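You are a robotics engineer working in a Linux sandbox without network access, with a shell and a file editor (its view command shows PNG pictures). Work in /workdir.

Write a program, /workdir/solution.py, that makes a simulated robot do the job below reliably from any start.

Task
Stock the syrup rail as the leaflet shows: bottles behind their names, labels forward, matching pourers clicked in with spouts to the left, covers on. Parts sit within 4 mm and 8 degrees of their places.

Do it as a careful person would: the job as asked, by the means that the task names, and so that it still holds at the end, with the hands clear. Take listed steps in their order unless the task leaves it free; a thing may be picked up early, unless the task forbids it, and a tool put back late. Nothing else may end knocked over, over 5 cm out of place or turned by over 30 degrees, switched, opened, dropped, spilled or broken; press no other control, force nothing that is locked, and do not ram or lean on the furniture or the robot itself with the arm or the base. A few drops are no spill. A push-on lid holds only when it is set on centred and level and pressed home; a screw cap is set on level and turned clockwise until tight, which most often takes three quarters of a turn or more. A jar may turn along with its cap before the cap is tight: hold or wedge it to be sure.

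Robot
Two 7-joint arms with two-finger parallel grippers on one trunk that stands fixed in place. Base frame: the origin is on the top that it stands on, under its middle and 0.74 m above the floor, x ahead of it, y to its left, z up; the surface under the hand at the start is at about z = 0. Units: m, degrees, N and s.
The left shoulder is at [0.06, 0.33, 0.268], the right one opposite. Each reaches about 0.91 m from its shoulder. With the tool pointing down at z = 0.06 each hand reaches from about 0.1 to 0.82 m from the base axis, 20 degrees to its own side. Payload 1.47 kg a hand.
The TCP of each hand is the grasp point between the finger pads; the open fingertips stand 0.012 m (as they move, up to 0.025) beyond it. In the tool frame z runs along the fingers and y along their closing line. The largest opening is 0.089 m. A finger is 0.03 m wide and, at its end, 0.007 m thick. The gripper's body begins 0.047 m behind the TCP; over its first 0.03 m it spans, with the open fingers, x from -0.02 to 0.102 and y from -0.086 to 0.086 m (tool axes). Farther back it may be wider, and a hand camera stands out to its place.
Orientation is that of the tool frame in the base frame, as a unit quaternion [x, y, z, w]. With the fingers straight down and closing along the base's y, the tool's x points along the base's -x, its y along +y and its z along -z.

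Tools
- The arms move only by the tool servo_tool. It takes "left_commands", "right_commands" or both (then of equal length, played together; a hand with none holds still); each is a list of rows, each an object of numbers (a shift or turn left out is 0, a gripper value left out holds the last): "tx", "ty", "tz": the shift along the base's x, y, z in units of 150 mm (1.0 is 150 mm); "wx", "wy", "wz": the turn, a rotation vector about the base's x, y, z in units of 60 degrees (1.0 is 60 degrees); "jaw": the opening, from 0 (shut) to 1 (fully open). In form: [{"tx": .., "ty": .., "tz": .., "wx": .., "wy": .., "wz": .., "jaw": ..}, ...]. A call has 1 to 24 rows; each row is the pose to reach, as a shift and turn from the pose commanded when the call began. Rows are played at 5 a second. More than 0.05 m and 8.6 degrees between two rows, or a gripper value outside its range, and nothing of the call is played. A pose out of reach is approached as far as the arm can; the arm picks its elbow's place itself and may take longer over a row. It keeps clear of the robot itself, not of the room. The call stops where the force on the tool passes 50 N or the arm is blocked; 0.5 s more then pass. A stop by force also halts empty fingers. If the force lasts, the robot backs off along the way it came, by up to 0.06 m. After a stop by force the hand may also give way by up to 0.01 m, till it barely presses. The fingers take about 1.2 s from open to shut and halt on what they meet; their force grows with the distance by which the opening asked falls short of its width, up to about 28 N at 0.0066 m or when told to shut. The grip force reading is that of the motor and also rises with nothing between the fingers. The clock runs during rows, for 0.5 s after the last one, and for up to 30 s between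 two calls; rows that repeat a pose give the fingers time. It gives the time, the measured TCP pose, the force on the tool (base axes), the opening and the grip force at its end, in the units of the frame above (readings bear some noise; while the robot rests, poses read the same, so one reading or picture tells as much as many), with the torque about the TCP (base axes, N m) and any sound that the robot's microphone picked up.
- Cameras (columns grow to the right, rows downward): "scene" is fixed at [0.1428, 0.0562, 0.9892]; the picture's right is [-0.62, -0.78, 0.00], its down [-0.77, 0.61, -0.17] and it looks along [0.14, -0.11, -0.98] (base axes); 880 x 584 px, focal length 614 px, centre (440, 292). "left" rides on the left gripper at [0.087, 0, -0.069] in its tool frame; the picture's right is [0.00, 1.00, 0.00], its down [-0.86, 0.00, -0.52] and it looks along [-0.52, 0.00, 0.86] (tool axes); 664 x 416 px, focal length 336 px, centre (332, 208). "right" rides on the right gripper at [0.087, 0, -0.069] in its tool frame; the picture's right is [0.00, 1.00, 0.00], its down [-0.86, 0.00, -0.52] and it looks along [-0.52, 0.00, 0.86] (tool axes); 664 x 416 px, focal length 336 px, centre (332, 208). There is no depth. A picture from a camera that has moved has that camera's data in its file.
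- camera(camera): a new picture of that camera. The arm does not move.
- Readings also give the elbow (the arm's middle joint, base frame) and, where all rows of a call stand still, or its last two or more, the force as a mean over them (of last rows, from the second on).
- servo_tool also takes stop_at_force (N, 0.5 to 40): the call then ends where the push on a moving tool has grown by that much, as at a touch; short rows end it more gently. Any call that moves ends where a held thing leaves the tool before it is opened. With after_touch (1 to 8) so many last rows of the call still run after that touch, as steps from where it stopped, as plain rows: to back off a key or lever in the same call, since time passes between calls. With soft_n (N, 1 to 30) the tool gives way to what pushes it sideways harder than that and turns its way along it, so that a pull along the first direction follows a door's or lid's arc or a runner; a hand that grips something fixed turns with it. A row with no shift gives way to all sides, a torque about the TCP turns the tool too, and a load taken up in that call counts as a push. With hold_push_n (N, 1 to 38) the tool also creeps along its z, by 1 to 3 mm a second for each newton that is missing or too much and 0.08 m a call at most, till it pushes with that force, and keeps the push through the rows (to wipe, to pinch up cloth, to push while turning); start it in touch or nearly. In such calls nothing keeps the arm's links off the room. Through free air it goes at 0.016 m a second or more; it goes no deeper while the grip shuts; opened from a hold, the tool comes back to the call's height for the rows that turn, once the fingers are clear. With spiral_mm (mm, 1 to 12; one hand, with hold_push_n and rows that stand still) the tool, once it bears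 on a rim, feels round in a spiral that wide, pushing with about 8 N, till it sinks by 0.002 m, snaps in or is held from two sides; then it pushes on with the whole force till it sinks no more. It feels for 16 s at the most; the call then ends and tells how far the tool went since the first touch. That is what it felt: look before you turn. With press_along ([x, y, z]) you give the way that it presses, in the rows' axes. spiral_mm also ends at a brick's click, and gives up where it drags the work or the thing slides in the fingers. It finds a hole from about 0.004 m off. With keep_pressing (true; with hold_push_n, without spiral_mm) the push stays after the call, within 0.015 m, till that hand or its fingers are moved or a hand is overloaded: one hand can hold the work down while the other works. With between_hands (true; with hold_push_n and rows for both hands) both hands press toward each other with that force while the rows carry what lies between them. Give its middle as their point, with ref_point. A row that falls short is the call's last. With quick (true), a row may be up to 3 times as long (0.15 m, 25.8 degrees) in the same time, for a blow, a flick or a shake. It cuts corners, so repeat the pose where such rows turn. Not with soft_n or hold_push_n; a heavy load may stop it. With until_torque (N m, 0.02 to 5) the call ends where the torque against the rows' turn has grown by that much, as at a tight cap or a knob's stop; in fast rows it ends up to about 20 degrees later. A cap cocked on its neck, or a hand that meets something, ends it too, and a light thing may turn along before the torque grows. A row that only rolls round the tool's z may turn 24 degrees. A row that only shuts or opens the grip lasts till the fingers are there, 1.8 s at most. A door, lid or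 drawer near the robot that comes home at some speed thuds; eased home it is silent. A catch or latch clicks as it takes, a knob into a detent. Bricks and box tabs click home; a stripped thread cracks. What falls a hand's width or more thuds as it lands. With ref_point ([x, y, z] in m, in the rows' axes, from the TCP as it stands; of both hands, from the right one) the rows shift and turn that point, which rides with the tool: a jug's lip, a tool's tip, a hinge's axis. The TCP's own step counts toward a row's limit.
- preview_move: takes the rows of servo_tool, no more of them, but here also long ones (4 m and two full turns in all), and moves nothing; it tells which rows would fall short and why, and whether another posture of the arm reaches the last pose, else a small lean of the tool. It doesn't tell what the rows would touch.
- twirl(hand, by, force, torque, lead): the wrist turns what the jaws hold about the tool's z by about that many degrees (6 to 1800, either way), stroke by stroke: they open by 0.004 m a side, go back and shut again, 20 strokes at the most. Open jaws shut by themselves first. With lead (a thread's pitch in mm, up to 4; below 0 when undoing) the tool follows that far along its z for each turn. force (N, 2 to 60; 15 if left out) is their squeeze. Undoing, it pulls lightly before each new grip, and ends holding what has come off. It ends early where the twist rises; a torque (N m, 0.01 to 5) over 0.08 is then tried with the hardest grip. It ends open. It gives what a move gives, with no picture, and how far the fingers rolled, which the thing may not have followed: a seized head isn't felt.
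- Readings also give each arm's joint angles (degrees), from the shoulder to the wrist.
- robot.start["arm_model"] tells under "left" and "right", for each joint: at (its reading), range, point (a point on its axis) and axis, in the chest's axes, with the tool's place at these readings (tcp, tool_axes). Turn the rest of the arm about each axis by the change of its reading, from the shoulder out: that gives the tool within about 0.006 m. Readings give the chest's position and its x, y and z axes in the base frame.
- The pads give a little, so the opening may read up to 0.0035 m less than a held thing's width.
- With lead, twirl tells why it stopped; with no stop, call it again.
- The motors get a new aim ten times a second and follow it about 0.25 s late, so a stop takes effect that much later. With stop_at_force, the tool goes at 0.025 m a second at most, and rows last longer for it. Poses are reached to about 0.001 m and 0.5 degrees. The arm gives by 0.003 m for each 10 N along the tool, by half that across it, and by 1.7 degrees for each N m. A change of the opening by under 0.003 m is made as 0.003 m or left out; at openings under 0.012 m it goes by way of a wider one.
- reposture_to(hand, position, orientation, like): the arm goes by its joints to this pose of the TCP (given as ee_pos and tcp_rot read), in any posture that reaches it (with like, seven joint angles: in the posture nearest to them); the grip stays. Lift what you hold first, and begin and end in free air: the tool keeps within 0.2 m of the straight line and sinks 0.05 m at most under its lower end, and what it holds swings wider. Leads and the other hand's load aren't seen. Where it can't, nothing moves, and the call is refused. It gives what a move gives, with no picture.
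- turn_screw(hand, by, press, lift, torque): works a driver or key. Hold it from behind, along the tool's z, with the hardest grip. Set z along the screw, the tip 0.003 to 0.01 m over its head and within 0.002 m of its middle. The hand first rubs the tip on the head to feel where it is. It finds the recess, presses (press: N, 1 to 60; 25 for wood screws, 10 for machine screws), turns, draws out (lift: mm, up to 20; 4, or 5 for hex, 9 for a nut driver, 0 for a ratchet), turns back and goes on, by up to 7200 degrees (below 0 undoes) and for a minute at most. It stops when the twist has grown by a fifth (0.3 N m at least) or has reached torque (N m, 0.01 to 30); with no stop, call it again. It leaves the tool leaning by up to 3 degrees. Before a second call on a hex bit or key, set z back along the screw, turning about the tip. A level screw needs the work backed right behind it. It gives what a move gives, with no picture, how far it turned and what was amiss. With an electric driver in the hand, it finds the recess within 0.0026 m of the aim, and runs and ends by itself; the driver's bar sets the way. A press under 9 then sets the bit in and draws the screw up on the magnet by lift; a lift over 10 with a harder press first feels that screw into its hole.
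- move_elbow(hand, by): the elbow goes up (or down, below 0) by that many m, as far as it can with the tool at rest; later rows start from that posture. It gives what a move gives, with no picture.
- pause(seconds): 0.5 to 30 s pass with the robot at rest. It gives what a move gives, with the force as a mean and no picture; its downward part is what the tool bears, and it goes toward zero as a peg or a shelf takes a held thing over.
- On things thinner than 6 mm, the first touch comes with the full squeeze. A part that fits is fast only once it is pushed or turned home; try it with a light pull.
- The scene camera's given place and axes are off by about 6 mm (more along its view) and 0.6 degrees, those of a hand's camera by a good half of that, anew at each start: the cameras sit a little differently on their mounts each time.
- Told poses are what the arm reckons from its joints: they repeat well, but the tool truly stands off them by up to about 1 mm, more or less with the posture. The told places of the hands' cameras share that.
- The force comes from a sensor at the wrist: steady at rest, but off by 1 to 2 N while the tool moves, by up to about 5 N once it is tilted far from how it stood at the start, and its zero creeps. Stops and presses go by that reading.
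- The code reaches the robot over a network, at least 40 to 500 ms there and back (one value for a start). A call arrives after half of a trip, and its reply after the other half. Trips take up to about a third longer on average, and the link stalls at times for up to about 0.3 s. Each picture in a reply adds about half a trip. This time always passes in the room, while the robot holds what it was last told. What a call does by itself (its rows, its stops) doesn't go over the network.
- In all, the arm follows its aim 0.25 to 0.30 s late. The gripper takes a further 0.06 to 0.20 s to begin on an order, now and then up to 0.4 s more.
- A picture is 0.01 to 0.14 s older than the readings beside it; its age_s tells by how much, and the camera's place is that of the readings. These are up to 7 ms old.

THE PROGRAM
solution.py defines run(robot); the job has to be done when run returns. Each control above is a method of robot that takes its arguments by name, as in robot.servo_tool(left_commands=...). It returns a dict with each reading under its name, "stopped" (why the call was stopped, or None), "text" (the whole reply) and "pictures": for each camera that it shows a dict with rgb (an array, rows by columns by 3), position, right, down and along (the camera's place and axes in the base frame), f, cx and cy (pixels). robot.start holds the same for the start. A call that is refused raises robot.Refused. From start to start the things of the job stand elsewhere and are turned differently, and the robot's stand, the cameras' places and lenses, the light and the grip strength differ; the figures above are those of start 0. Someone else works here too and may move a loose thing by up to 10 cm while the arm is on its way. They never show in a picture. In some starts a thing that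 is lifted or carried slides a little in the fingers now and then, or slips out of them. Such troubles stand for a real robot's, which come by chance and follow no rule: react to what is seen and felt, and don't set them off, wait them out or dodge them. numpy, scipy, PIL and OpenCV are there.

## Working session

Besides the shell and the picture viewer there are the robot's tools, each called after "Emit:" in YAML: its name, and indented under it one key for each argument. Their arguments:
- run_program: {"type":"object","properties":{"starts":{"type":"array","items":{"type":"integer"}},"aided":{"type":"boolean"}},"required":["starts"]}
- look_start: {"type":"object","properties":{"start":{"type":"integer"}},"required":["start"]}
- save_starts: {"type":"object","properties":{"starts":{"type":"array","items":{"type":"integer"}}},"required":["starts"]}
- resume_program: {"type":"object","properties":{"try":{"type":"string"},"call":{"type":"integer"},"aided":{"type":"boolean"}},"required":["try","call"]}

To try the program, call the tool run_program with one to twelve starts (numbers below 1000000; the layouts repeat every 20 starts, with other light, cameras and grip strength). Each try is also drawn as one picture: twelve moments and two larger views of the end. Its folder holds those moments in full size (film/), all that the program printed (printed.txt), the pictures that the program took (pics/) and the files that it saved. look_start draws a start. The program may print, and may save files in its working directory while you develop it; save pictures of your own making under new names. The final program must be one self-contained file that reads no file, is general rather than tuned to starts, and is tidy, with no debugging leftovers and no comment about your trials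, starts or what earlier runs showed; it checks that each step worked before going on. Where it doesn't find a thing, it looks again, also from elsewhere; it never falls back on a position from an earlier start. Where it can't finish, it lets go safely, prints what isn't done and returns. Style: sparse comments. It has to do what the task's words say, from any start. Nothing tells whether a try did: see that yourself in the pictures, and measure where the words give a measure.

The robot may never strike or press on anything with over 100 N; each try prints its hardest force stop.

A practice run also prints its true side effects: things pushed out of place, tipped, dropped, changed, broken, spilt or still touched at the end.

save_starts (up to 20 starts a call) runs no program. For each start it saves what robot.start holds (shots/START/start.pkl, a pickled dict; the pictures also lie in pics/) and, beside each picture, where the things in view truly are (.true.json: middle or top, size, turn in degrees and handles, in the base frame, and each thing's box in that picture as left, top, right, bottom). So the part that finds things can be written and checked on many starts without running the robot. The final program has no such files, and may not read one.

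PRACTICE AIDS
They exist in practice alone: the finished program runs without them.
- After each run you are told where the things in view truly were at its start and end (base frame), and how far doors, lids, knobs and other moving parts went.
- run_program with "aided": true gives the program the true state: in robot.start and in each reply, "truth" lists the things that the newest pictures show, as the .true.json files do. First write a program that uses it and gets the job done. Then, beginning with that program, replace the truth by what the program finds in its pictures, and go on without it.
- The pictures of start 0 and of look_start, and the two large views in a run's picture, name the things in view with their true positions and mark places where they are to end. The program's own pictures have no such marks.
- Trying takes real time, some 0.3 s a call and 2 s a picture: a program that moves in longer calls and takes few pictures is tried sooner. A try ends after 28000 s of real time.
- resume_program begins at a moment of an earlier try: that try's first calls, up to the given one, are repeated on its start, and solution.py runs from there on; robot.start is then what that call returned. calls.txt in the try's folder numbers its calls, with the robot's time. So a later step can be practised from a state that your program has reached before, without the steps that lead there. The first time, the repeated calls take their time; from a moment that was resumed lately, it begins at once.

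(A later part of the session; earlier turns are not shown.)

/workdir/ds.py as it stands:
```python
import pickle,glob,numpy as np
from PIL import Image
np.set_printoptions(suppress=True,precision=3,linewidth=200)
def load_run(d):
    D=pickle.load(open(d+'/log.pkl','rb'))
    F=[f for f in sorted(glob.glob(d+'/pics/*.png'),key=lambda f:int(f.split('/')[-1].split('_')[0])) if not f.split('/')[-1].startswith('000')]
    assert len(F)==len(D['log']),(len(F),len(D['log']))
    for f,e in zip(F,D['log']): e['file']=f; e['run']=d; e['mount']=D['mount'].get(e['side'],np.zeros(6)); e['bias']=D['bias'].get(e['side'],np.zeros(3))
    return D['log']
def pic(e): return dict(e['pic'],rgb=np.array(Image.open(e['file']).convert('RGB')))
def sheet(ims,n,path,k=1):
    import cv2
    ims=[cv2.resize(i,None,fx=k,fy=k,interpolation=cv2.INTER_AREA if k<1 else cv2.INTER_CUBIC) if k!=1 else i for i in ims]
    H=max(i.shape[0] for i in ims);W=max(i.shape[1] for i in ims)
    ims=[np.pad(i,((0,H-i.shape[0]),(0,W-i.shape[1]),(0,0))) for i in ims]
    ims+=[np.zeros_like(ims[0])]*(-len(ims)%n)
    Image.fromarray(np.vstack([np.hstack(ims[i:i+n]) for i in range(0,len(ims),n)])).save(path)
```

```bash
cd /workdir && cat src/v2.py
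```

```text
def spout_outline(view, foot, angles):
    """Edges of a pourer's bent tube, its tip and its vent pin, for one spout bearing or many."""
    out = unit(np.asarray(angles, float))[..., None, :]
    bend, tip = foot + 0.0515 * UP, foot + 0.0683 * UP + 0.0094 * out
    along = (tip - bend) / np.linalg.norm(tip - bend, axis=-1, keepdims=True)
    shares = np.linspace(0.2, 0.95, 12)[:, None]
    spine = bend + (tip - bend) * shares
    across = np.cross(along, view.position - spine)
    across *= (0.003 - 0.0007 * shares) / np.linalg.norm(across, axis=-1, keepdims=True)
    ring = np.arange(0.0, 360, 30)
    curves = [(spine + across, along), (spine - across, along),
              arc(tip, 0.0022, ring), arc(foot + 0.0376 * UP - 0.0079 * out, 0.0012, ring)]
    return tuple(np.concatenate([np.broadcast_to(curve[k], spine.shape) for curve in curves], axis=-2) for k in (0, 1))


def spout_bearing(views, foot, around=0.0, reach=180.0):
    """Where a pourer's spout points, and how well that fits."""
    angles = around + np.arange(-reach, reach, 2.0)
    scores = np.mean([view.agreement(*spout_outline(view, foot, angles)).mean(axis=-1) for view in views], axis=0)

    def curves(view, value):
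        return joined([outline(POURER, view, value[:3], 15), spout_outline(view, value[:3], value[3] * 6000)])

    guess = [*foot, angles[np.argmax(scores)] / 6000]
    value = snap(views, curves, guess, (2, 1.5, 1.5), prior=np.array([500, 500, 3000, 1]))
    return float(wrap(value[3] * 6000)), float(scores.max())


def label_bearing(views, foot):
    """Where a bottle's label faces, and how many of its two ends were seen.

    The label is a pale field in a strongly coloured frame.
    """
    step, half = 0.5, 59.0
    angles = np.arange(0, 360, step)
    heights = np.r_[0.0512, np.linspace(0.0565, 0.0715, 9), 0.0772]
    points = foot + 0.0252 * unit(angles) + heights[:, None, None] * UP

    def rolled(values, by):
        return np.roll(values, -round(by / step), axis=-1)

    def contrast(a, b):
        return (a - b) / (a + b + 10)

    field, ends, slopes = np.zeros(len(angles)), np.zeros((2, len(angles))), np.zeros(len(angles))
    for view in views:
        facing = abs(wrap(angles - bearing(view.position - foot)))
        weight = ramp(-facing, -62, -42) * view.shows(points).all(axis=0)
        pale = view.sample(view.image, view.pixels(points)).min(axis=-1)
        inner = np.percentile(pale[1:-1], 75, axis=0)
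        framed = ramp(contrast(inner, np.maximum(pale[0], pale[-1])), 0.08, 0.22)
        field += weight * (framed - 0.4)
        band = pale[1:-1].mean(axis=0)
        for k, side in enumerate((-1, 1)):
            inside, border = rolled(band, -side * 3), rolled(band, side * 2.5)
            ending = rolled(framed, -side * 6) * (1 - rolled(framed, side * 6))
            ends[k] += rolled(weight * ending * ramp(contrast(inside, border), 0.05, 0.25), side * half)
            slopes += rolled(weight * contrast(rolled(band, -side), rolled(band, side)), side * half)
    covered = sum(rolled(field, by) for by in np.arange(-half, half, step)) * step
    best = np.argmax(covered + 15 * ends.sum(axis=0))
    near = (best + np.arange(-10, 11)) % len(angles)
    seen = int((ends[:, near].max(axis=1) > 0.4).sum())
    if seen:
        return float(wrap(angles[near[np.argmax(slopes[near])]])), seen
    likely = np.exp((covered - covered.max()) / 4)
    return bearing(likely @ unit(angles)), 0
```

```bash
cd /workdir && cat src/m1.py
```

```text
SHOULDER = np.array([0.06, 0.33, 0.268])
FULL_OPENING, OPENING = 0.0888, 0.046
PAD = 0.012
TWIST_LIMIT, WRIST_REACH = 152, 0.618
TRAVEL, MARGIN = 0.27, 0.012
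LEANS = np.arange(0, 45, 2)

# A pose is x, y, z of the middle of the pads, the heading of the camera's side of the hand,
# the fingers' lean toward that side, and their sway across it.
# Spheres (x, y, z, radius) round the open hand, in tool axes from the middle of the pads:
HAND = np.array([(0, 0, -0.105, 0.042), (0, 0, -0.15, 0.047), (0, 0, -0.2, 0.055), (0, 0, -0.26, 0.075),
                 (-0.045, 0, -0.125, 0.03), (0.087, 0, -0.081, 0.023), (0.06, 0, -0.115, 0.025)]
                + [(x, side * (OPENING / 2 + y), z, radius) for side in (-1, 1) for x, y, z, radius in
                   [(0, 0.023, -0.072, 0.02), (0, 0.015, -0.04, 0.018), (-0.009, 0.006, -0.017, 0.009),
                    (0.009, 0.006, -0.017, 0.009), (-0.009, 0.003, 0.006, 0.007), (0.009, 0.003, 0.006, 0.007)]])
# Posts (x, y, radius, top) round the robot's own shoulders and camera mast.
TRUNK = [(0.06, 0.33, 0.09, 0.4), (0.06, -0.33, 0.09, 0.4), (0.02, 0.0, 0.06, 1.0)]


class Setback(Exception):
    """A step did not go as expected."""


def tool_axes(poses):
    return Rotation.from_euler('ZYX', poses[..., 3:] * [1, -1, 1] + [0, 0, 180], degrees=True).as_matrix()


def outward(position):
    return bearing(position[:2] - SHOULDER[:2])


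def shifted(pose, by, turn=0.0):
    return pose + np.r_[by, turn, 0, 0]


def at_height(pose, height):
    return np.r_[pose[:2], height, pose[3:]]


def posed(position, heading, leans=LEANS):
    """The pose with the first of these leans that the wrist reaches, or None."""
    twist = wrap(heading - outward(position))
    poses = np.array([[*position, outward(position) + twist, lean, 0] for lean in leans])
    fingers = tool_axes(poses)[:, :, 2]
    arm = position - (0.247 + PAD) * fingers - SHOULDER
    along = (arm * fingers).sum(axis=1)
    across = np.linalg.norm(np.cross(arm, fingers), axis=1) - 0.076
    reached = poses[np.hypot(along, across) <= WRIST_REACH]
    return reached[0] if len(reached) and abs(twist) <= TWIST_LIMIT else None


def raised(pose, height=TRAVEL):
    """A pose brought up to a height, leaning further where its reach needs that."""
    if pose[2] > height - 0.002:
        return pose
    heading = outward(pose) + np.clip(pose[3] - outward(pose), 1 - TWIST_LIMIT, TWIST_LIMIT - 1)
    return posed(np.r_[pose[:2], height], heading, LEANS[LEANS > pose[4] - 1.5])


def clearance(poses, posts):
    """The open hand's least distance from upright posts over some poses."""
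    centres = (poses[:, None, :3] + HAND[:, :3] @ tool_axes(poses).transpose(0, 2, 1))[:, :, None]
    aside = np.linalg.norm(centres[..., :2] - posts[:, :2], axis=-1) - posts[:, 2]
    above = centres[..., 2] - posts[:, 3]
    gaps = np.hypot(np.maximum(aside, 0), np.maximum(above, 0)) + np.minimum(np.maximum(aside, above), 0)
    return float((gaps - HAND[:, 3:]).min())


def route(start, goal, radius, posts):
    """The corners of the shortest way between posts for a round thing, or None."""
    points = np.vstack([start, goal, grid((start + goal) / 2, 0.07, 0.01, 0.14)[::2]])[:, :2]
    offsets, spans = (posts[:, :2] - points[:, None])[:, None], (points - points[:, None])[:, :, None]
    lengths = np.linalg.norm(spans, axis=-1)
    shares = np.clip((offsets * spans).sum(axis=-1) / (lengths ** 2 + 1e-12), 0, 1)
    gaps = np.linalg.norm(offsets - shares[..., None] * spans, axis=-1) - posts[:, 2] - radius
    wanted = np.minimum(np.minimum(gaps[0, 0], gaps[1, 1]) - 0.001, 1.5 * MARGIN)
    costs = lengths[..., 0] + 0.02 * (lengths[..., 0] > 0) + 10 * (gaps < wanted).any(axis=-1)
    totals = costs[0][:, None] + costs + costs[1]
    corners = np.unravel_index(np.argmin(totals), totals.shape)
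    return [points[i] for i in dict.fromkeys(corners) if i > 1] if totals.min() < 10 else None


def row(shift, turn):
    return dict(zip(('tx', 'ty', 'tz', 'wx', 'wy', 'wz'), map(float, [*shift / 0.15, *turn / 60])))


def park_right_arm(robot):
    """Fold the right arm up over its shoulder, out of the left one's way."""
    start, goal = np.array(robot.start['right_ee_pos']), np.array([0.52, -0.27, 0.38])
    turn = outward(start * [1, -1, 1]) - outward(goal * [1, -1, 1])
    robot.servo_tool(right_commands=[dict(row(share * (goal - start), share * turn * UP), jaw=0.25)
                                     for share in np.linspace(0.1, 1, 12)])
    robot.move_elbow(hand='right', by=0.25)

    joints, model = [95, 4, -87, 50, 0, 45, 0], robot.start['arm_model']['right']
    position, axes = np.array(model['tcp']), Rotation.from_matrix(np.transpose(model['tool_axes']))
    for angle, at, point, axis in reversed(list(zip(joints, model['at'], model['point'], model['axis']))):
        swing = Rotation.from_rotvec(np.array(axis) * (angle - at), degrees=True)
        position, axes = point + swing.apply(position - point), swing * axes
    reply = robot.reposture_to(hand='right', position=(position + SHOULDER[2] * UP).tolist(),
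                               orientation=axes.as_quat().tolist(), like=joints)
    if reply['right_ee_pos'][2] < 0.7:
        raise Setback('the right arm did not get out of the way')


class Arm:
    """The left arm; pose is what it was last told, position where the pads are."""

    def __init__(self, robot):
        self.robot = robot
        self.read(robot.start, resync=True)

    def read(self, reply, resync=False):
        axes = Rotation.from_quat(reply['left_tcp_rot'])
        self.position = reply['left_ee_pos'] + axes.apply(PAD * UP)
        self.width, self.push = reply['left_grip_width'], reply['left_force'][2]
        if resync or reply['stopped'] or 'out of reach' in reply['text']:
            heading, pitch, roll = axes.as_euler('ZYX', degrees=True)
            near = outward(self.position) + reply['left_joint angles'][6]
            self.pose = np.r_[self.position, near + wrap(heading - near), -pitch, wrap(roll - 180)]
        return reply

    def rows(self, poses):
        poses = np.vstack([self.pose, poses])
        axes = tool_axes(poses)
        tcps = poses[:, :3] - PAD * axes[:, :, 2]
        turns = Rotation.from_matrix(axes @ axes[0].T).as_rotvec(degrees=True)
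        for before, turn in zip(turns, turns[1:]):
            if np.linalg.norm(turn - before) > 180:
                turn *= 1 - 360 / np.linalg.norm(turn)
        return [row(tcp - tcps[0], turn) for tcp, turn in zip(tcps[1:], turns[1:])]

    def reaches(self, stops):
        stops = [self.pose] + stops
        poses = [np.linspace(a, b, 24 // (len(stops) - 1) + 1)[1:] for a, b in zip(stops, stops[1:])]
        return 'every row is in reach' in self.robot.preview_move(left_commands=self.rows(np.vstack(poses)))['text']

    def play(self, poses, **options):
        reply = self.robot.servo_tool(left_commands=self.rows(poses), **options)
        self.pose = poses[-1]
        return self.read(reply)

    def move(self, pose, step=0.04):
        change = pose - self.pose
        count = int(np.ceil(max(np.linalg.norm(change[:3]) / step, abs(change[3:]).sum() / 8) - 0.02))
        if not count:
            return
        shares = np.r_[0.4, 1:count, count - 0.4, count] / count if count > 2 else np.arange(1, count + 1) / count
        for poses in np.array_split(self.pose + shares[:, None] * change, len(shares) // 23 + 1):
            reply = self.play(poses)
            if reply['stopped'] or np.linalg.norm(self.position - poses[-1, :3]) > 0.004:
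                self.read(reply, resync=True)
                raise Setback(reply['stopped'] or 'the arm fell short')

    def lower(self, height, force):
        """Go down to a height; tells whether a touch ended that early."""
        count = int(np.clip(np.ceil((self.pose[2] - height) / 0.01), 1, 24))
        poses = np.linspace(self.pose, at_height(self.pose, height), count + 1)[1:]
        return bool(self.play(poses, stop_at_force=force)['stopped'])

    def jaws(self, opening):
        self.read(self.robot.servo_tool(left_commands=[{'jaw': opening / FULL_OPENING}]))

    def weigh(self):
        self.read(self.robot.pause(seconds=0.5))
        return self.push

    def press(self, limit):
        """Push straight down, harder and harder; tells whether something clicked."""
        start, unloaded, clicked = self.position, self.push, False
        for _ in range(40):
            reply = self.play(shifted(self.pose, np.r_[(start - self.position)[:2], -0.002])[None])
            clicked = any(sound in str(reply.get('heard')) for sound in ('snap', 'click'))
            if clicked or reply['stopped'] or self.push - unloaded > limit or start[2] - self.position[2] > 0.01:
                break
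        DEV.say('    press', _, round(self.push - unloaded, 1), (self.position - start) * 1e3, reply.get('heard'))  #DEV
        self.play(np.linspace(self.pose, np.r_[start[:2], self.position[2], self.pose[3:]], 3)[1:])
        return clicked
```

```bash
cd /workdir && cat src/j1.py; cat src/dev.py; cat build.py; cat dsx.py; cat ed.py
```

```text
TRIES = 4
OVERVIEWS = [(0.38, -0.06, 0.39, 0), (0.34, -0.1, 0.37, -90), (0.42, 0.08, 0.39, -20), (0.26, -0.06, 0.39, 190)]


class Thing:
    def __init__(self, shape, syrup, foot):
        self.shape, self.syrup, self.foot = shape, syrup, foot
        self.views = []

    def posts(self):
        return [(*self.foot[:2], radius, self.foot[2] + top) for radius, top in self.shape.bulk]

    def hides(self, point, eye):
        line = np.linspace(point, eye, 60)
        return any(np.any((apart(line, self.foot) < radius) & (line[:, 2] < top)) for _, _, radius, top in self.posts())

    def replaces(self, other):
        if self.syrup and (self.shape, self.syrup) == (other.shape, other.syrup):
            return True
        return np.linalg.norm(self.foot - other.foot) < 0.022


class Job:
    def __init__(self, robot):
        self.robot, self.arm = robot, Arm(robot)
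        self.mount, self.rail, self.slots = np.zeros(6), None, None
        self.things, self.placed, self.doubted = [], {}, []
        self.held, self.origin, self.underway = None, None, False

    def look(self):
        return View(self.robot.camera(camera='left')['pictures']['left'], self.mount)

    def remember(self, thing):
        self.things = [other for other in self.things if not thing.replaces(other)] + [thing]

    def posts(self, without=None):
        posts = TRUNK + [post for thing in self.things if thing not in (without, self.held) for post in thing.posts()]
        if self.rail:
            posts += [(*self.rail.hole(slot)[:2], 0.04, RAIL_TOP) for slot in np.arange(0, 3.1, 0.5)]
            # The leaflet leans back behind the rail.
            posts += [(*(self.rail.middle + (10 + back) * self.rail.back)[:2], 10, top)
                      for back, top in ((0.125, 0.05), (0.145, 0.1), (0.165, 0.17), (0.19, 0.27))]
        return np.array(posts)

    def way(self, pose):
        """The stops on a clear way to a pose: straight, or else over everything."""
        if clearance(np.linspace(self.arm.pose, pose, 24), self.posts()) > MARGIN:
            return [pose]
        return [stop for stop in (raised(self.arm.pose), raised(pose), pose) if stop is not None]

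    def travel(self, pose):
        for stop in self.way(pose):
            self.arm.move(stop)

    def choose(self, position, wish, gripped=None, depth=0.0, aside=0.0, leans=LEANS):
        """A pose at a position, headed near a wish, with room and reach for the hand down to a depth."""
        posts, options, refused = self.posts(gripped), [], []
        for turn in np.arange(-180, 180, 5):
            pose = posed(position + aside * unit(wish + turn), wish + turn, leans)
            if pose is not None and raised(pose) is not None:
                low = shifted(pose, -depth * UP)
                room = clearance(np.vstack([np.linspace(low, pose, 3), np.linspace(pose, raised(pose), 5)]), posts)
                if room > -0.003:
                    options.append((abs(turn) + 2 * pose[4] + 15000 * max(MARGIN - room, 0), pose, low))
        for _, pose, low in sorted(options, key=lambda option: option[0]):
            if all(abs(pose[3] - heading) > 14 for heading in refused):
                if self.arm.reaches(self.way(pose) + [low]):
                    DEV.say('    choose', pose, 'wish', round(wrap(wish)), 'room', round(clearance(np.linspace(low, pose, 3), posts) * 1e3), refused) if depth or refused else 0  #DEV
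                    return pose
                refused.append(pose[3])
        raise Setback('the hand has no room or reach')

    def look_from(self, position, heading):
        """A view from a position, or from as near to it as the arm gets; None if it has no way there."""
        for pull in np.arange(0, 0.35, 0.02):
            pose = posed(position - pull * unit(outward(position)), heading, [0])
            if pose is not None:
                if clearance(pose[None], self.posts()) < MARGIN or not self.arm.reaches(self.way(pose)):
                    break
                self.travel(pose)
                return self.look()
        return None

    def overviews(self):
        views = (self.look_from(np.array(pose[:3]), pose[3]) for pose in OVERVIEWS)
        return (view for view in views if view)

    def survey(self, view, shape):
        """The loose things of a shape in a view, the likeliest first."""
        found = []
        for syrup in [s for s in SYRUPS if (shape.name, s) not in self.placed] if shape.tint else [None]:
            hits = [(fit - 0.3 * any(apart(foot, place) < 0.01 for place in self.doubted), foot)
                    for fit, foot in search(view, shape, self.rail.middle, syrup) if fit > shape.least_fit
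                    and not any(thing.hides(foot + 0.03 * UP, view.position) for thing in self.placed.values())]
            found += [(fit, Thing(shape, syrup, foot))
                      for fit, foot in sorted(hits, key=lambda hit: -hit[0])[:1 if syrup else 4]]
        for _, thing in found:
            self.remember(thing)
        DEV.survey(found, self)  #DEV
        return [thing for _, thing in found]

    def prepare(self):
        """Clear the right arm away, find the rail, calibrate the camera on it and read its names."""
        self.arm.move(raised(self.arm.pose, 0.37))
        self.arm.move(posed(np.array([0.4, 0.12, 0.39]), -60))
        self.arm.jaws(OPENING)
        park_right_arm(self.robot)
        for overview in self.overviews():
            rail, fit = find_rail(overview)
            DEV.say('rail', rail.middle, rail.turn, fit)  #DEV
            if fit > 0.6:
                break
        else:
            raise Setback('the rail was not found')
        views = [overview]
        for back, left, height, heading in ((0, 0.08, 0.28, 0), (0, -0.06, 0.28, -90), (-0.07, 0, 0.3, 190)):
            position = np.r_[(rail.middle + back * rail.back + left * rail.left)[:2], height]
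            views.append(self.look_from(position, rail.turn + heading))
        views = [view for view in views if view]
        self.mount, self.rail = calibrate(views, rail)
        DEV.calibrated(self, views)  #DEV
        self.slots = self.rail.names(views[-1])
        for left in (0.05, -0.05):
            if not self.slots:
                view = self.look_from(self.rail.middle - 0.09 * self.rail.back + left * self.rail.left + 0.22 * UP,
                                      self.rail.turn + 200)
                self.slots = view and self.rail.names(view)
        if not self.slots:
            raise Setback('the names on the rail could not be read')
        for shape in (BOTTLE, POURER, COVER):
            self.survey(overview, shape)

    def find(self, shape, syrup):
        """Look for a loose thing round where it was last seen, then over the whole board."""
        def wanted(things):
            return [thing for thing in things if thing.shape is shape and thing.syrup in (syrup, None)
                    and thing not in self.placed.values()]

        known = [thing.foot for thing in wanted(self.things)]
        near = np.r_[np.mean(known or [self.rail.middle], axis=0)[:2], 0.31]
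        nearby = (self.look_from(near + 0.03 * unit(heading), heading)
                  for heading in outward(near) + np.array([-45, 50, 135, -130]))
        for view in chain(nearby, self.overviews()):
            found = wanted(self.survey(view, shape)) if view else []
            if found:
                return found[0]
        raise Setback(f'the {shape.name} was not found')

    def observe(self, thing, heading, aside=0.0):
        """Take one more view of a thing from just above it, and correct its place."""
        shape, first = thing.shape, not thing.views
        self.travel(self.choose(thing.foot + (shape.bulk[-1][1] + 0.04) * UP, heading, aside=aside))
        thing.views.append(self.look())
        reach, depths = (0.01, (-0.012, -0.006, 0, 0.006)) if first else (0.003, (-0.003, 0, 0.003))
        foot, _ = locate(thing.views, shape, thing.foot, reach, depths)
        DEV.located('observe', thing, foot, likeness(thing.views[-1:], shape, foot), self)  #DEV
        if likeness(thing.views[-1:], shape, foot) < 0.4:
            self.doubted.append(thing.foot)
            raise Setback(f'the {shape.name} is not where it was expected')
        thing.foot = foot

    def inspect(self, thing):
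        """Two fresh views of a thing that stands in the rail."""
        thing.views = []
        for heading in sorted(self.rail.turn + np.array([-205, -125]), key=lambda h: abs(h - self.arm.pose[3])):
            self.observe(thing, heading, aside=0.02)

    def label(self, bottle):
        """The bearing of a bottle's label, looking from more sides till an end of it shows."""
        for side in (1, -1, 1):
            angle, ends = label_bearing(bottle.views, bottle.foot)
            if ends and len(bottle.views) > 1:
                break
            self.observe(bottle, angle + side * (-45 if wrap(angle - outward(bottle.foot)) > 0 else 45))
        return label_bearing(bottle.views, bottle.foot)[0]

    def label_error(self, bottle):
        return DEV.angle('label', bottle, wrap(self.rail.turn + 180 - self.label(bottle)))  #DEV
        return wrap(self.rail.turn + 180 - self.label(bottle))

    def bottle_error(self, pourer):
        """The label's error, as the views of the pourer on that bottle show it."""
        angle, ends = label_bearing(pourer.views, np.r_[pourer.foot[:2], BOTTLE.seat])
        DEV.angle(f'label{ends}', self.placed['bottle', pourer.syrup], wrap(self.rail.turn + 180 - angle))  #DEV
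        return wrap(self.rail.turn + 180 - angle) if ends else 0.0

    def spout_error(self, pourer):
        return DEV.angle('spout', pourer, wrap(self.rail.turn + 90 - spout_bearing(pourer.views, pourer.foot)[0]))  #DEV
        return wrap(self.rail.turn + 90 - spout_bearing(pourer.views, pourer.foot)[0])

    def grip(self, thing, wish):
        arm, shape = self.arm, thing.shape
        depth = shape.bulk[-1][1] + 0.03 - shape.pinch
        self.travel(self.choose(thing.foot + (shape.pinch + depth) * UP, wish, thing, depth))
        if arm.lower(thing.foot[2] + shape.pinch, 5):
            raise Setback(f'the fingers met something beside the {shape.name}')
        foot, fit = locate([self.look()], shape, thing.foot, 0.004, free_height=False)
        DEV.located('around', thing, foot, fit, self)  #DEV
        if fit < 0.3 or apart(foot, thing.foot) > 0.003:
            raise Setback(f'the {shape.name} is not between the fingers')
        arm.jaws(0)
        if abs(arm.width - shape.width) > 0.004:
            raise Setback(f'the fingers did not close on the {shape.name}')

    def check_grip(self):
        if abs(self.arm.width - self.held.shape.width) > 0.005:
            raise Setback(f'the {self.held.shape.name} slipped out of the fingers')

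    def release(self, thing):
        self.arm.jaws(OPENING)
        self.held = None
        self.arm.move(raised(self.arm.pose, thing.foot[2] + thing.shape.bulk[-1][1] + 0.03), step=0.02)

    def carry(self, pose):
        """Take what the hand holds to a pose: a bottle low, between the others, and all else over them."""
        arm, shape = self.arm, self.held.shape
        corners, height = None, max(TRAVEL, 0.175 + shape.pinch)
        if shape is BOTTLE:
            posts = self.posts()
            low = shape.entry + 0.015
            corners = route(arm.position, pose[:3], shape.bulk[0][0], posts[posts[:, 3] > low - 0.008])
            height = height if corners is None else low + shape.pinch
        DEV.say('    route', corners, height)  #DEV
        over, twist = raised(pose, height), arm.pose[3] - outward(arm.pose)
        stops = [raised(arm.pose, height)]
        stops += [np.r_[corner, height, outward(corner) + twist, over[4:]] for corner in (corners or []) + [over[:2]]]
        for stop in stops + [over, pose]:
            arm.move(stop, step=0.025)
            self.check_grip()

    def aim(self, syrup, share):
        """Line the held thing up over its place; gives the pads' height when it is home.

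        One view cannot tell a slide down the pads from one toward the camera: share is how much counts as the latter.
        """
        arm, shape, view = self.arm, self.held.shape, self.look()
        foot, fit = locate([view], SQUEEZED_COVER if shape is COVER else shape, arm.position - shape.pinch * UP,
                           0.007, free_height=False)
        DEV.located('held', self.held, foot, fit, self)  #DEV
        if fit < 0.25:
            raise Setback(f'the {shape.name} is not straight in the fingers')
        ray, side = foot + 0.7 * shape.pinch * UP - view.position, unit(arm.pose[3])
        foot = foot - ray * (1 - share) * max((foot - arm.position) @ side - 0.001, 0) / (ray @ side)
        DEV.inhand(self, foot)  #DEV
        if shape is BOTTLE:
            empty = [self.slots[s] for s in SYRUPS if s != syrup and (shape.name, s) not in self.placed]
            rail = refit_rail([view], self.rail, empty, (3, 2))
            place, fit = rail.hole(self.slots[syrup]), rail.fit(view, empty)
        else:
            base = self.base(shape, syrup)
            place, fit = locate([view], base.shape, base.foot, 0.003, free_height=False)
        DEV.say('    target', (place - self.place(shape, syrup))[:2] * 1e3, round(fit, 2), 'shift', (place - foot)[:2] * 1e3)  #DEV
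        if fit < 0.25:
            raise Setback(f'the place for the {shape.name} is not where it was expected')
        home = shape.seat + arm.position[2] - foot[2]
        arm.move(shifted(arm.pose, np.r_[(place - foot)[:2], 0]), step=0.005)
        return home

    def base(self, shape, syrup):
        return self.placed[BOTTLE.name if shape is POURER else POURER.name, syrup]

    def place(self, shape, syrup):
        spot = self.rail.hole(self.slots[syrup]) if shape is BOTTLE else self.base(shape, syrup).foot
        return np.r_[spot[:2], shape.seat]

    def set_down(self, syrup):
        """Lower the held thing into its place, feeling for the opening if it lands on the rim."""
        arm, shape = self.arm, self.held.shape
        above = arm.pose[2]
        for share in (0, 1, 0.5):
            home = self.aim(syrup, share)
            touched = arm.lower(home - 0.008, 5)
            DEV.say('    down', touched, round((arm.position[2] - home) * 1e3, 1), arm.push, arm.width)  #DEV
            self.check_grip()
            if share == 0.5 and arm.position[2] > home + 0.006:
                arm.read(self.robot.servo_tool(left_commands=[{}] * 3, hold_push_n=8, spiral_mm=4,
                                               press_along=[0, 0, -1]), resync=True)
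                arm.lower(home - 0.008, 3)
            if touched and arm.position[2] < home + 0.006:
                return
            arm.move(at_height(arm.pose, above), step=0.02)
        raise Setback(f'the {shape.name} did not go into its place')

    def transfer(self, thing, syrup):
        shape, place = thing.shape, self.place(thing.shape, syrup)
        self.observe(thing, self.arm.pose[3])
        if shape is BOTTLE:
            turn = self.label_error(thing)
        else:
            self.observe(thing, outward(thing.foot) + (40 if self.arm.pose[3] < outward(thing.foot) else -40))
            turn = self.spout_error(thing) if shape is POURER else outward(place) - outward(thing.foot)
        # Share the turn between the two ends of the wrist's range.
        self.grip(thing, outward(thing.foot) - wrap(turn - outward(place) + outward(thing.foot)) / 2)
        self.held, self.origin, self.underway = thing, self.arm.pose, True
        above = np.r_[place[:2], shape.entry + shape.pinch + (0.015 if shape is BOTTLE else 0.027)]
        self.arm.move(shifted(self.arm.pose, 0.02 * UP), step=0.01)
        self.check_grip()
        self.carry(self.choose(above, self.origin[3] + turn, self.base(shape, syrup) if shape is not BOTTLE else None,
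                               above[2] - shape.seat - shape.pinch, leans=self.origin[4:5]))
        self.set_down(syrup)
        thing.foot = place
        self.release(thing)

    def arrived(self, shape, syrup):
        """Whether a thing is seen to sit in its place."""
        thing = Thing(shape, syrup if shape.tint else None, self.place(shape, syrup))
        self.underway = False
        try:
            self.inspect(thing)
        except Setback:
            return False
        if np.linalg.norm(thing.foot - self.place(shape, syrup)) > 0.0045:
            return False
        self.remember(thing)
        self.placed[shape.name, syrup] = thing
        return True

    def bring(self, shape, syrup):
        if self.underway and self.arrived(shape, syrup):
            return
        self.transfer(self.find(shape, syrup), syrup)
        if not self.arrived(shape, syrup):
            raise Setback(f'the {shape.name} does not sit in its place')

    def turn(self, thing, error, tolerance):
        """Turn a thing where it stands till its error is within a tolerance."""
        if len(thing.views) < 2:
            self.inspect(thing)
        for _ in range(TRIES):
            by = error(thing)
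            if abs(by) <= tolerance:
                return
            thing.views = []
            self.grip(thing, outward(thing.foot) + np.clip(-60, -140 - min(by, 0), 140 - max(by, 0)))
            self.arm.move(shifted(self.arm.pose, np.zeros(3), by))
            self.release(thing)
            self.inspect(thing)
        raise Setback(f'the {thing.shape.name} did not turn to its bearing')

    def click(self, pourer):
        arm = self.arm
        self.turn(pourer, lambda thing: self.spout_error(thing) - self.bottle_error(thing), 3)
        pourer.views = []
        self.grip(pourer, self.rail.turn - 90)
        unloaded = arm.push
        clicked = arm.press(42)
        if not clicked:
            # A pourer that is fast lifts its bottle.
            arm.move(shifted(arm.pose, 0.006 * UP), step=0.003)
            clicked = unloaded - arm.weigh() > 2
            arm.lower(arm.pose[2] - 0.01, 5)
        self.release(pourer)
        if not clicked:
            raise Setback('the pourer did not click in')

    def recover(self):
        """Put back what the hand still holds, open it and rise."""
        arm, thing = self.arm, self.held
        if thing and abs(arm.width - thing.shape.width) < 0.012:
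            self.carry(shifted(self.origin, 0.025 * UP))
            arm.lower(self.origin[2] - 0.008, 5)
            self.underway = False
        arm.jaws(OPENING)
        self.held = None
        self.travel(shifted(arm.pose, 0.001 * UP))
        arm.move(raised(arm.pose), step=0.02)

    def retry(self, step, *arguments):
        for _ in range(TRIES):
            try:
                return step(*arguments)
            except (Setback, self.robot.Refused) as setback:
                reason = str(setback)
                DEV.say('SETBACK', reason); DEV.shot()  #DEV
                self.recover()
        raise Setback(reason)

    def stock(self, shape, syrup):
        DEV.say('==', shape.name, syrup, DEV.time)  #DEV
        self.doubted = []
        self.retry(self.bring, shape, syrup)
        thing = self.placed[shape.name, syrup]
        if shape is BOTTLE:
            self.retry(self.turn, thing, self.label_error, 3)
        elif shape is POURER:
            self.retry(self.click, thing)
            # Once clicked in, the pourer turns its bottle along.
            self.retry(self.turn, thing, lambda thing: (self.spout_error(thing) + self.bottle_error(thing)) / 2, 3)


def run(robot):
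    job = Job(robot)
    steps = [(shape, syrup) for shape in (BOTTLE, POURER, COVER) for syrup in SYRUPS]
    try:
        job.prepare()
        while steps:
            job.stock(*steps[0])
            steps.pop(0)
        job.arm.move(raised(job.arm.pose, 0.33))
    except (Setback, robot.Refused) as setback:
        print(f'Stopped because {setback}. Not done:', ', '.join(f'{syrup} {shape.name}' for shape, syrup in steps))


import pickle, traceback, time as _time
np.set_printoptions(suppress=True, precision=3, linewidth=220)
PN = dict(honey='yellow', grenadine='red', mint='green', violet='purple')


class Dev:
    def __init__(s):
        s.out = open('log.txt', 'w'); s.log = []; s.truth = []; s.time = 0; s.bias = np.zeros(3); s.all = {}; s.job = None; s.calls = 0
    def say(s, *a):
        print(*a, file=s.out, flush=True)
    def wrap(s, robot):
        s.robot = robot
        class P:
            start = robot.start; Refused = robot.Refused
            def __getattr__(p, n):
                def call(**k):
                    r = getattr(robot, n)(**k); s.calls += 1
                    s.time = r.get('time', s.time)
                    if n == 'camera':
                        s.truth = r.get('truth', [])
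                        for t in s.truth: s.all[t['name']] = t
                        s.log.append(dict(tag='', what=None, side=k['camera'], pic={a: b for a, b in r['pictures'][k['camera']].items() if a != 'rgb'}, truth=s.truth, pos=s.job and s.job.arm.position, pose=s.job and s.job.arm.pose))
                    else:
                        extra = [l[:200] for l in r['text'].split('\n') if not l.startswith(('left', 'right', 'chest', 'time')) and l.strip()]
                        extra = [l for l in extra if 'as much as' not in l and 'every row' not in l and 'force on the tool ch' not in l and 'snap' not in l]
                        if extra and n != 'preview_move': s.say('      !', s.calls, n, extra)
                        if 'left_joint angles' in r and abs(r['left_joint angles'][6]) > 168: s.say('      j7', r['left_joint angles'])
                    return r
                return call
        return P()
    def shot(s):
        s.job.robot.camera(camera='scene')
    def true(s, thing, foot=None):
        name = {'bottle': f'small {thing.syrup} bottle', 'pourer': f'{PN.get(thing.syrup)} pourer', 'cover': 'dust cover'}[thing.shape.name]
        foot = thing.foot if foot is None else foot
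        L = [(np.array([*t['centre'][:2], t['foot_top_z'][0]]) + s.bias, t) for t in s.truth if t['name'] == name]
        return min(L, key=lambda e: np.linalg.norm(e[0] - foot)) if L else (None, None)
    def calibrated(s, job, views):
        t = s.all.get('syrup rail')
        if t: s.bias = np.r_[job.rail.middle[:2] - t['centre'][:2], 0]
        s.say('calib', job.mount[:3] * 1e3, np.degrees(job.mount[3:]), 'bias', s.bias * 1e3, 'turn', round(job.rail.turn, 2), [round(job.rail.fit(v), 2) for v in views], s.time)
    def survey(s, found, job):
        s.log[-1]['tag'] = s.log[-1]['tag'] or 'survey'
        o = []
        for fit, thing in found:
            f, t = s.true(thing)
            o.append(f'{thing.syrup or ""} {fit:.2f}' + (f' e{apart(f, thing.foot) * 1e3:.0f}' if t else f' {thing.foot[:2]}'))
        s.say('  survey', o)
    def located(s, tag, thing, foot, fit, job):
        s.log[-1].update(tag=tag, shape=thing.shape.name, syrup=thing.syrup, foot=foot, fit=fit)
        f, t = s.true(thing, foot)
        s.say(f'    {tag:8s} #{len(s.log)} c{s.calls} h{job.arm.pose[3]:.0f} l{job.arm.pose[4]:.0f} fit {fit:.2f}', foot * 1e3, *(('err', np.round((foot - f) * 1e3, 1), 'tilt', t['tilt']) if t else ()))
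    def inhand(s, job, foot):
        f, t = s.true(job.held, foot); a = job.arm; A = np.array([unit(a.pose[3]), unit(a.pose[3] + 90), UP]); e = a.position - job.held.shape.pinch * UP
        s.say('    slide est', A @ (foot - e) * 1e3, *(('true', A @ (f - e) * 1e3, 'tilt', t['tilt']) if t else ()))
    def angle(s, kind, thing, by):
        f, t = s.true(thing)
        s.say(f'    {kind} by {by:.1f}', *(('true', round(wrap(-90 - t['yaw']), 1), 'err', round(wrap(by + 90 + t['yaw']), 1)) if t else ()))
        return by
    def final(s):
        s.job.robot.camera(camera='scene'); T = s.truth
        s.job.robot.camera(camera='left')
        T = T + [t for t in s.truth if all(np.linalg.norm(np.array(t['centre']) - u['centre']) > .003 for u in T)]
        r = s.all.get('syrup rail')
        if not r: return
        s.say('FINAL rail', r['centre'], r['yaw'], 'time', s.time, 'calls', s.calls)
        for t in T:
            if 'bottle' in t['name'] or t['name'].endswith('pourer') or 'cover' in t['name']:
                d = (np.array(t['centre']) - r['centre']) * 1e3
                s.say('FINAL', t['name'], round(d[0]), round(d[1]), t['foot_top_z'], 'yaw', round(wrap(t['yaw'] + 90)), 'tilt', t['tilt'])


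DEV = Dev()
_run, _init = run, Job.__init__
def _init2(self, robot):
    _init(self, robot); DEV.job = self
Job.__init__ = _init2
def run(robot):
    try:
        _run(DEV.wrap(robot))
        DEV.final()
    except BaseException:
        DEV.say(traceback.format_exc()); raise
    finally:
        pickle.dump(dict(log=DEV.log, mount={'left': DEV.job.mount}, bias={'left': DEV.bias}), open('log.pkl', 'wb'))
import sys
src=''.join(open(f'src/{n}.py').read() for n in ('v1','v2','m1','j1'))
if sys.argv[1]=='final':
    src=''.join(l for l in src.splitlines(True) if not l.rstrip().endswith('#DEV'))
else:
    src+=''.join(open(f'src/{n}.py').read() for n in ['dev']+sys.argv[2:])
open('solution.py','w').write(src); compile(src,'solution.py','exec'); print(len(src.splitlines()),'lines')
from ds import *
import cv2,time,os
for n in ('v1','v2','m1'): exec(open(f'src/{n}.py').read())
SH=dict(bottle=BOTTLE,pourer=POURER,cover=COVER)
PN=dict(honey='yellow',grenadine='red',mint='green',violet='purple')
OLD=['008_start3','008_start8','009_start1','009_start2','011_start28','011_start43','011_start9','011_start20','011_start11','011_start25']
def load(runs):
    A=[]
    for r in runs:
        for d in sorted(glob.glob('runs/'+r)):
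            try: A+=load_run(d)
            except Exception as e: print(d,repr(e))
    return A
def tr(e,name=None):
    if name is None and 'shape' in e:
        name={'bottle':f"small {e['syrup']} bottle",'pourer':f"{PN.get(e['syrup'])} pourer",'cover':'dust cover'}[e['shape']]
    name=name or e['what'] or 'dust cover'; L=[t for t in e['truth'] if t['name']==name]
    if not L: return None
    return min(L,key=lambda t:np.linalg.norm(np.array(t['centre'])-e.get('foot',e['pos'])))
def foot(e,t):
    return np.array([*t['centre'][:2],t['foot_top_z'][0]])+e['bias']
def view(e): return View(pic(e),e['mount'])
def crop(v,c,s,k,pts=None,pts2=None):
    u,w=v.pixels(c); M=np.array([[k,0,s*k/2-u*k],[0,k,s*k/2-w*k]])
    im=np.uint8(np.clip(cv2.warpAffine(v.image,M,(int(s*k),int(s*k)),flags=cv2.INTER_CUBIC),0,255))
    for P,col in ((pts,(255,0,255)),(pts2,(0,255,255))):
        if P is not None:
            for p in v.pixels(P)@M[:,:2].T+M[:,2]: cv2.circle(im,(int(round(p[0])),int(round(p[1]))),1,col,-1)
    return im
def sub(path,*pairs):
    s=open(path).read()
    for a,b in zip(pairs[::2],pairs[1::2]):
        assert s.count(a)==1,(s.count(a),a)
        s=s.replace(a,b)
    open(path,'w').write(s)
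def cut(path,a,b,new):
    s=open(path).read(); i=s.index(a); j=s.index(b,i+1)
    open(path,'w').write(s[:i]+new+s[j:])
```

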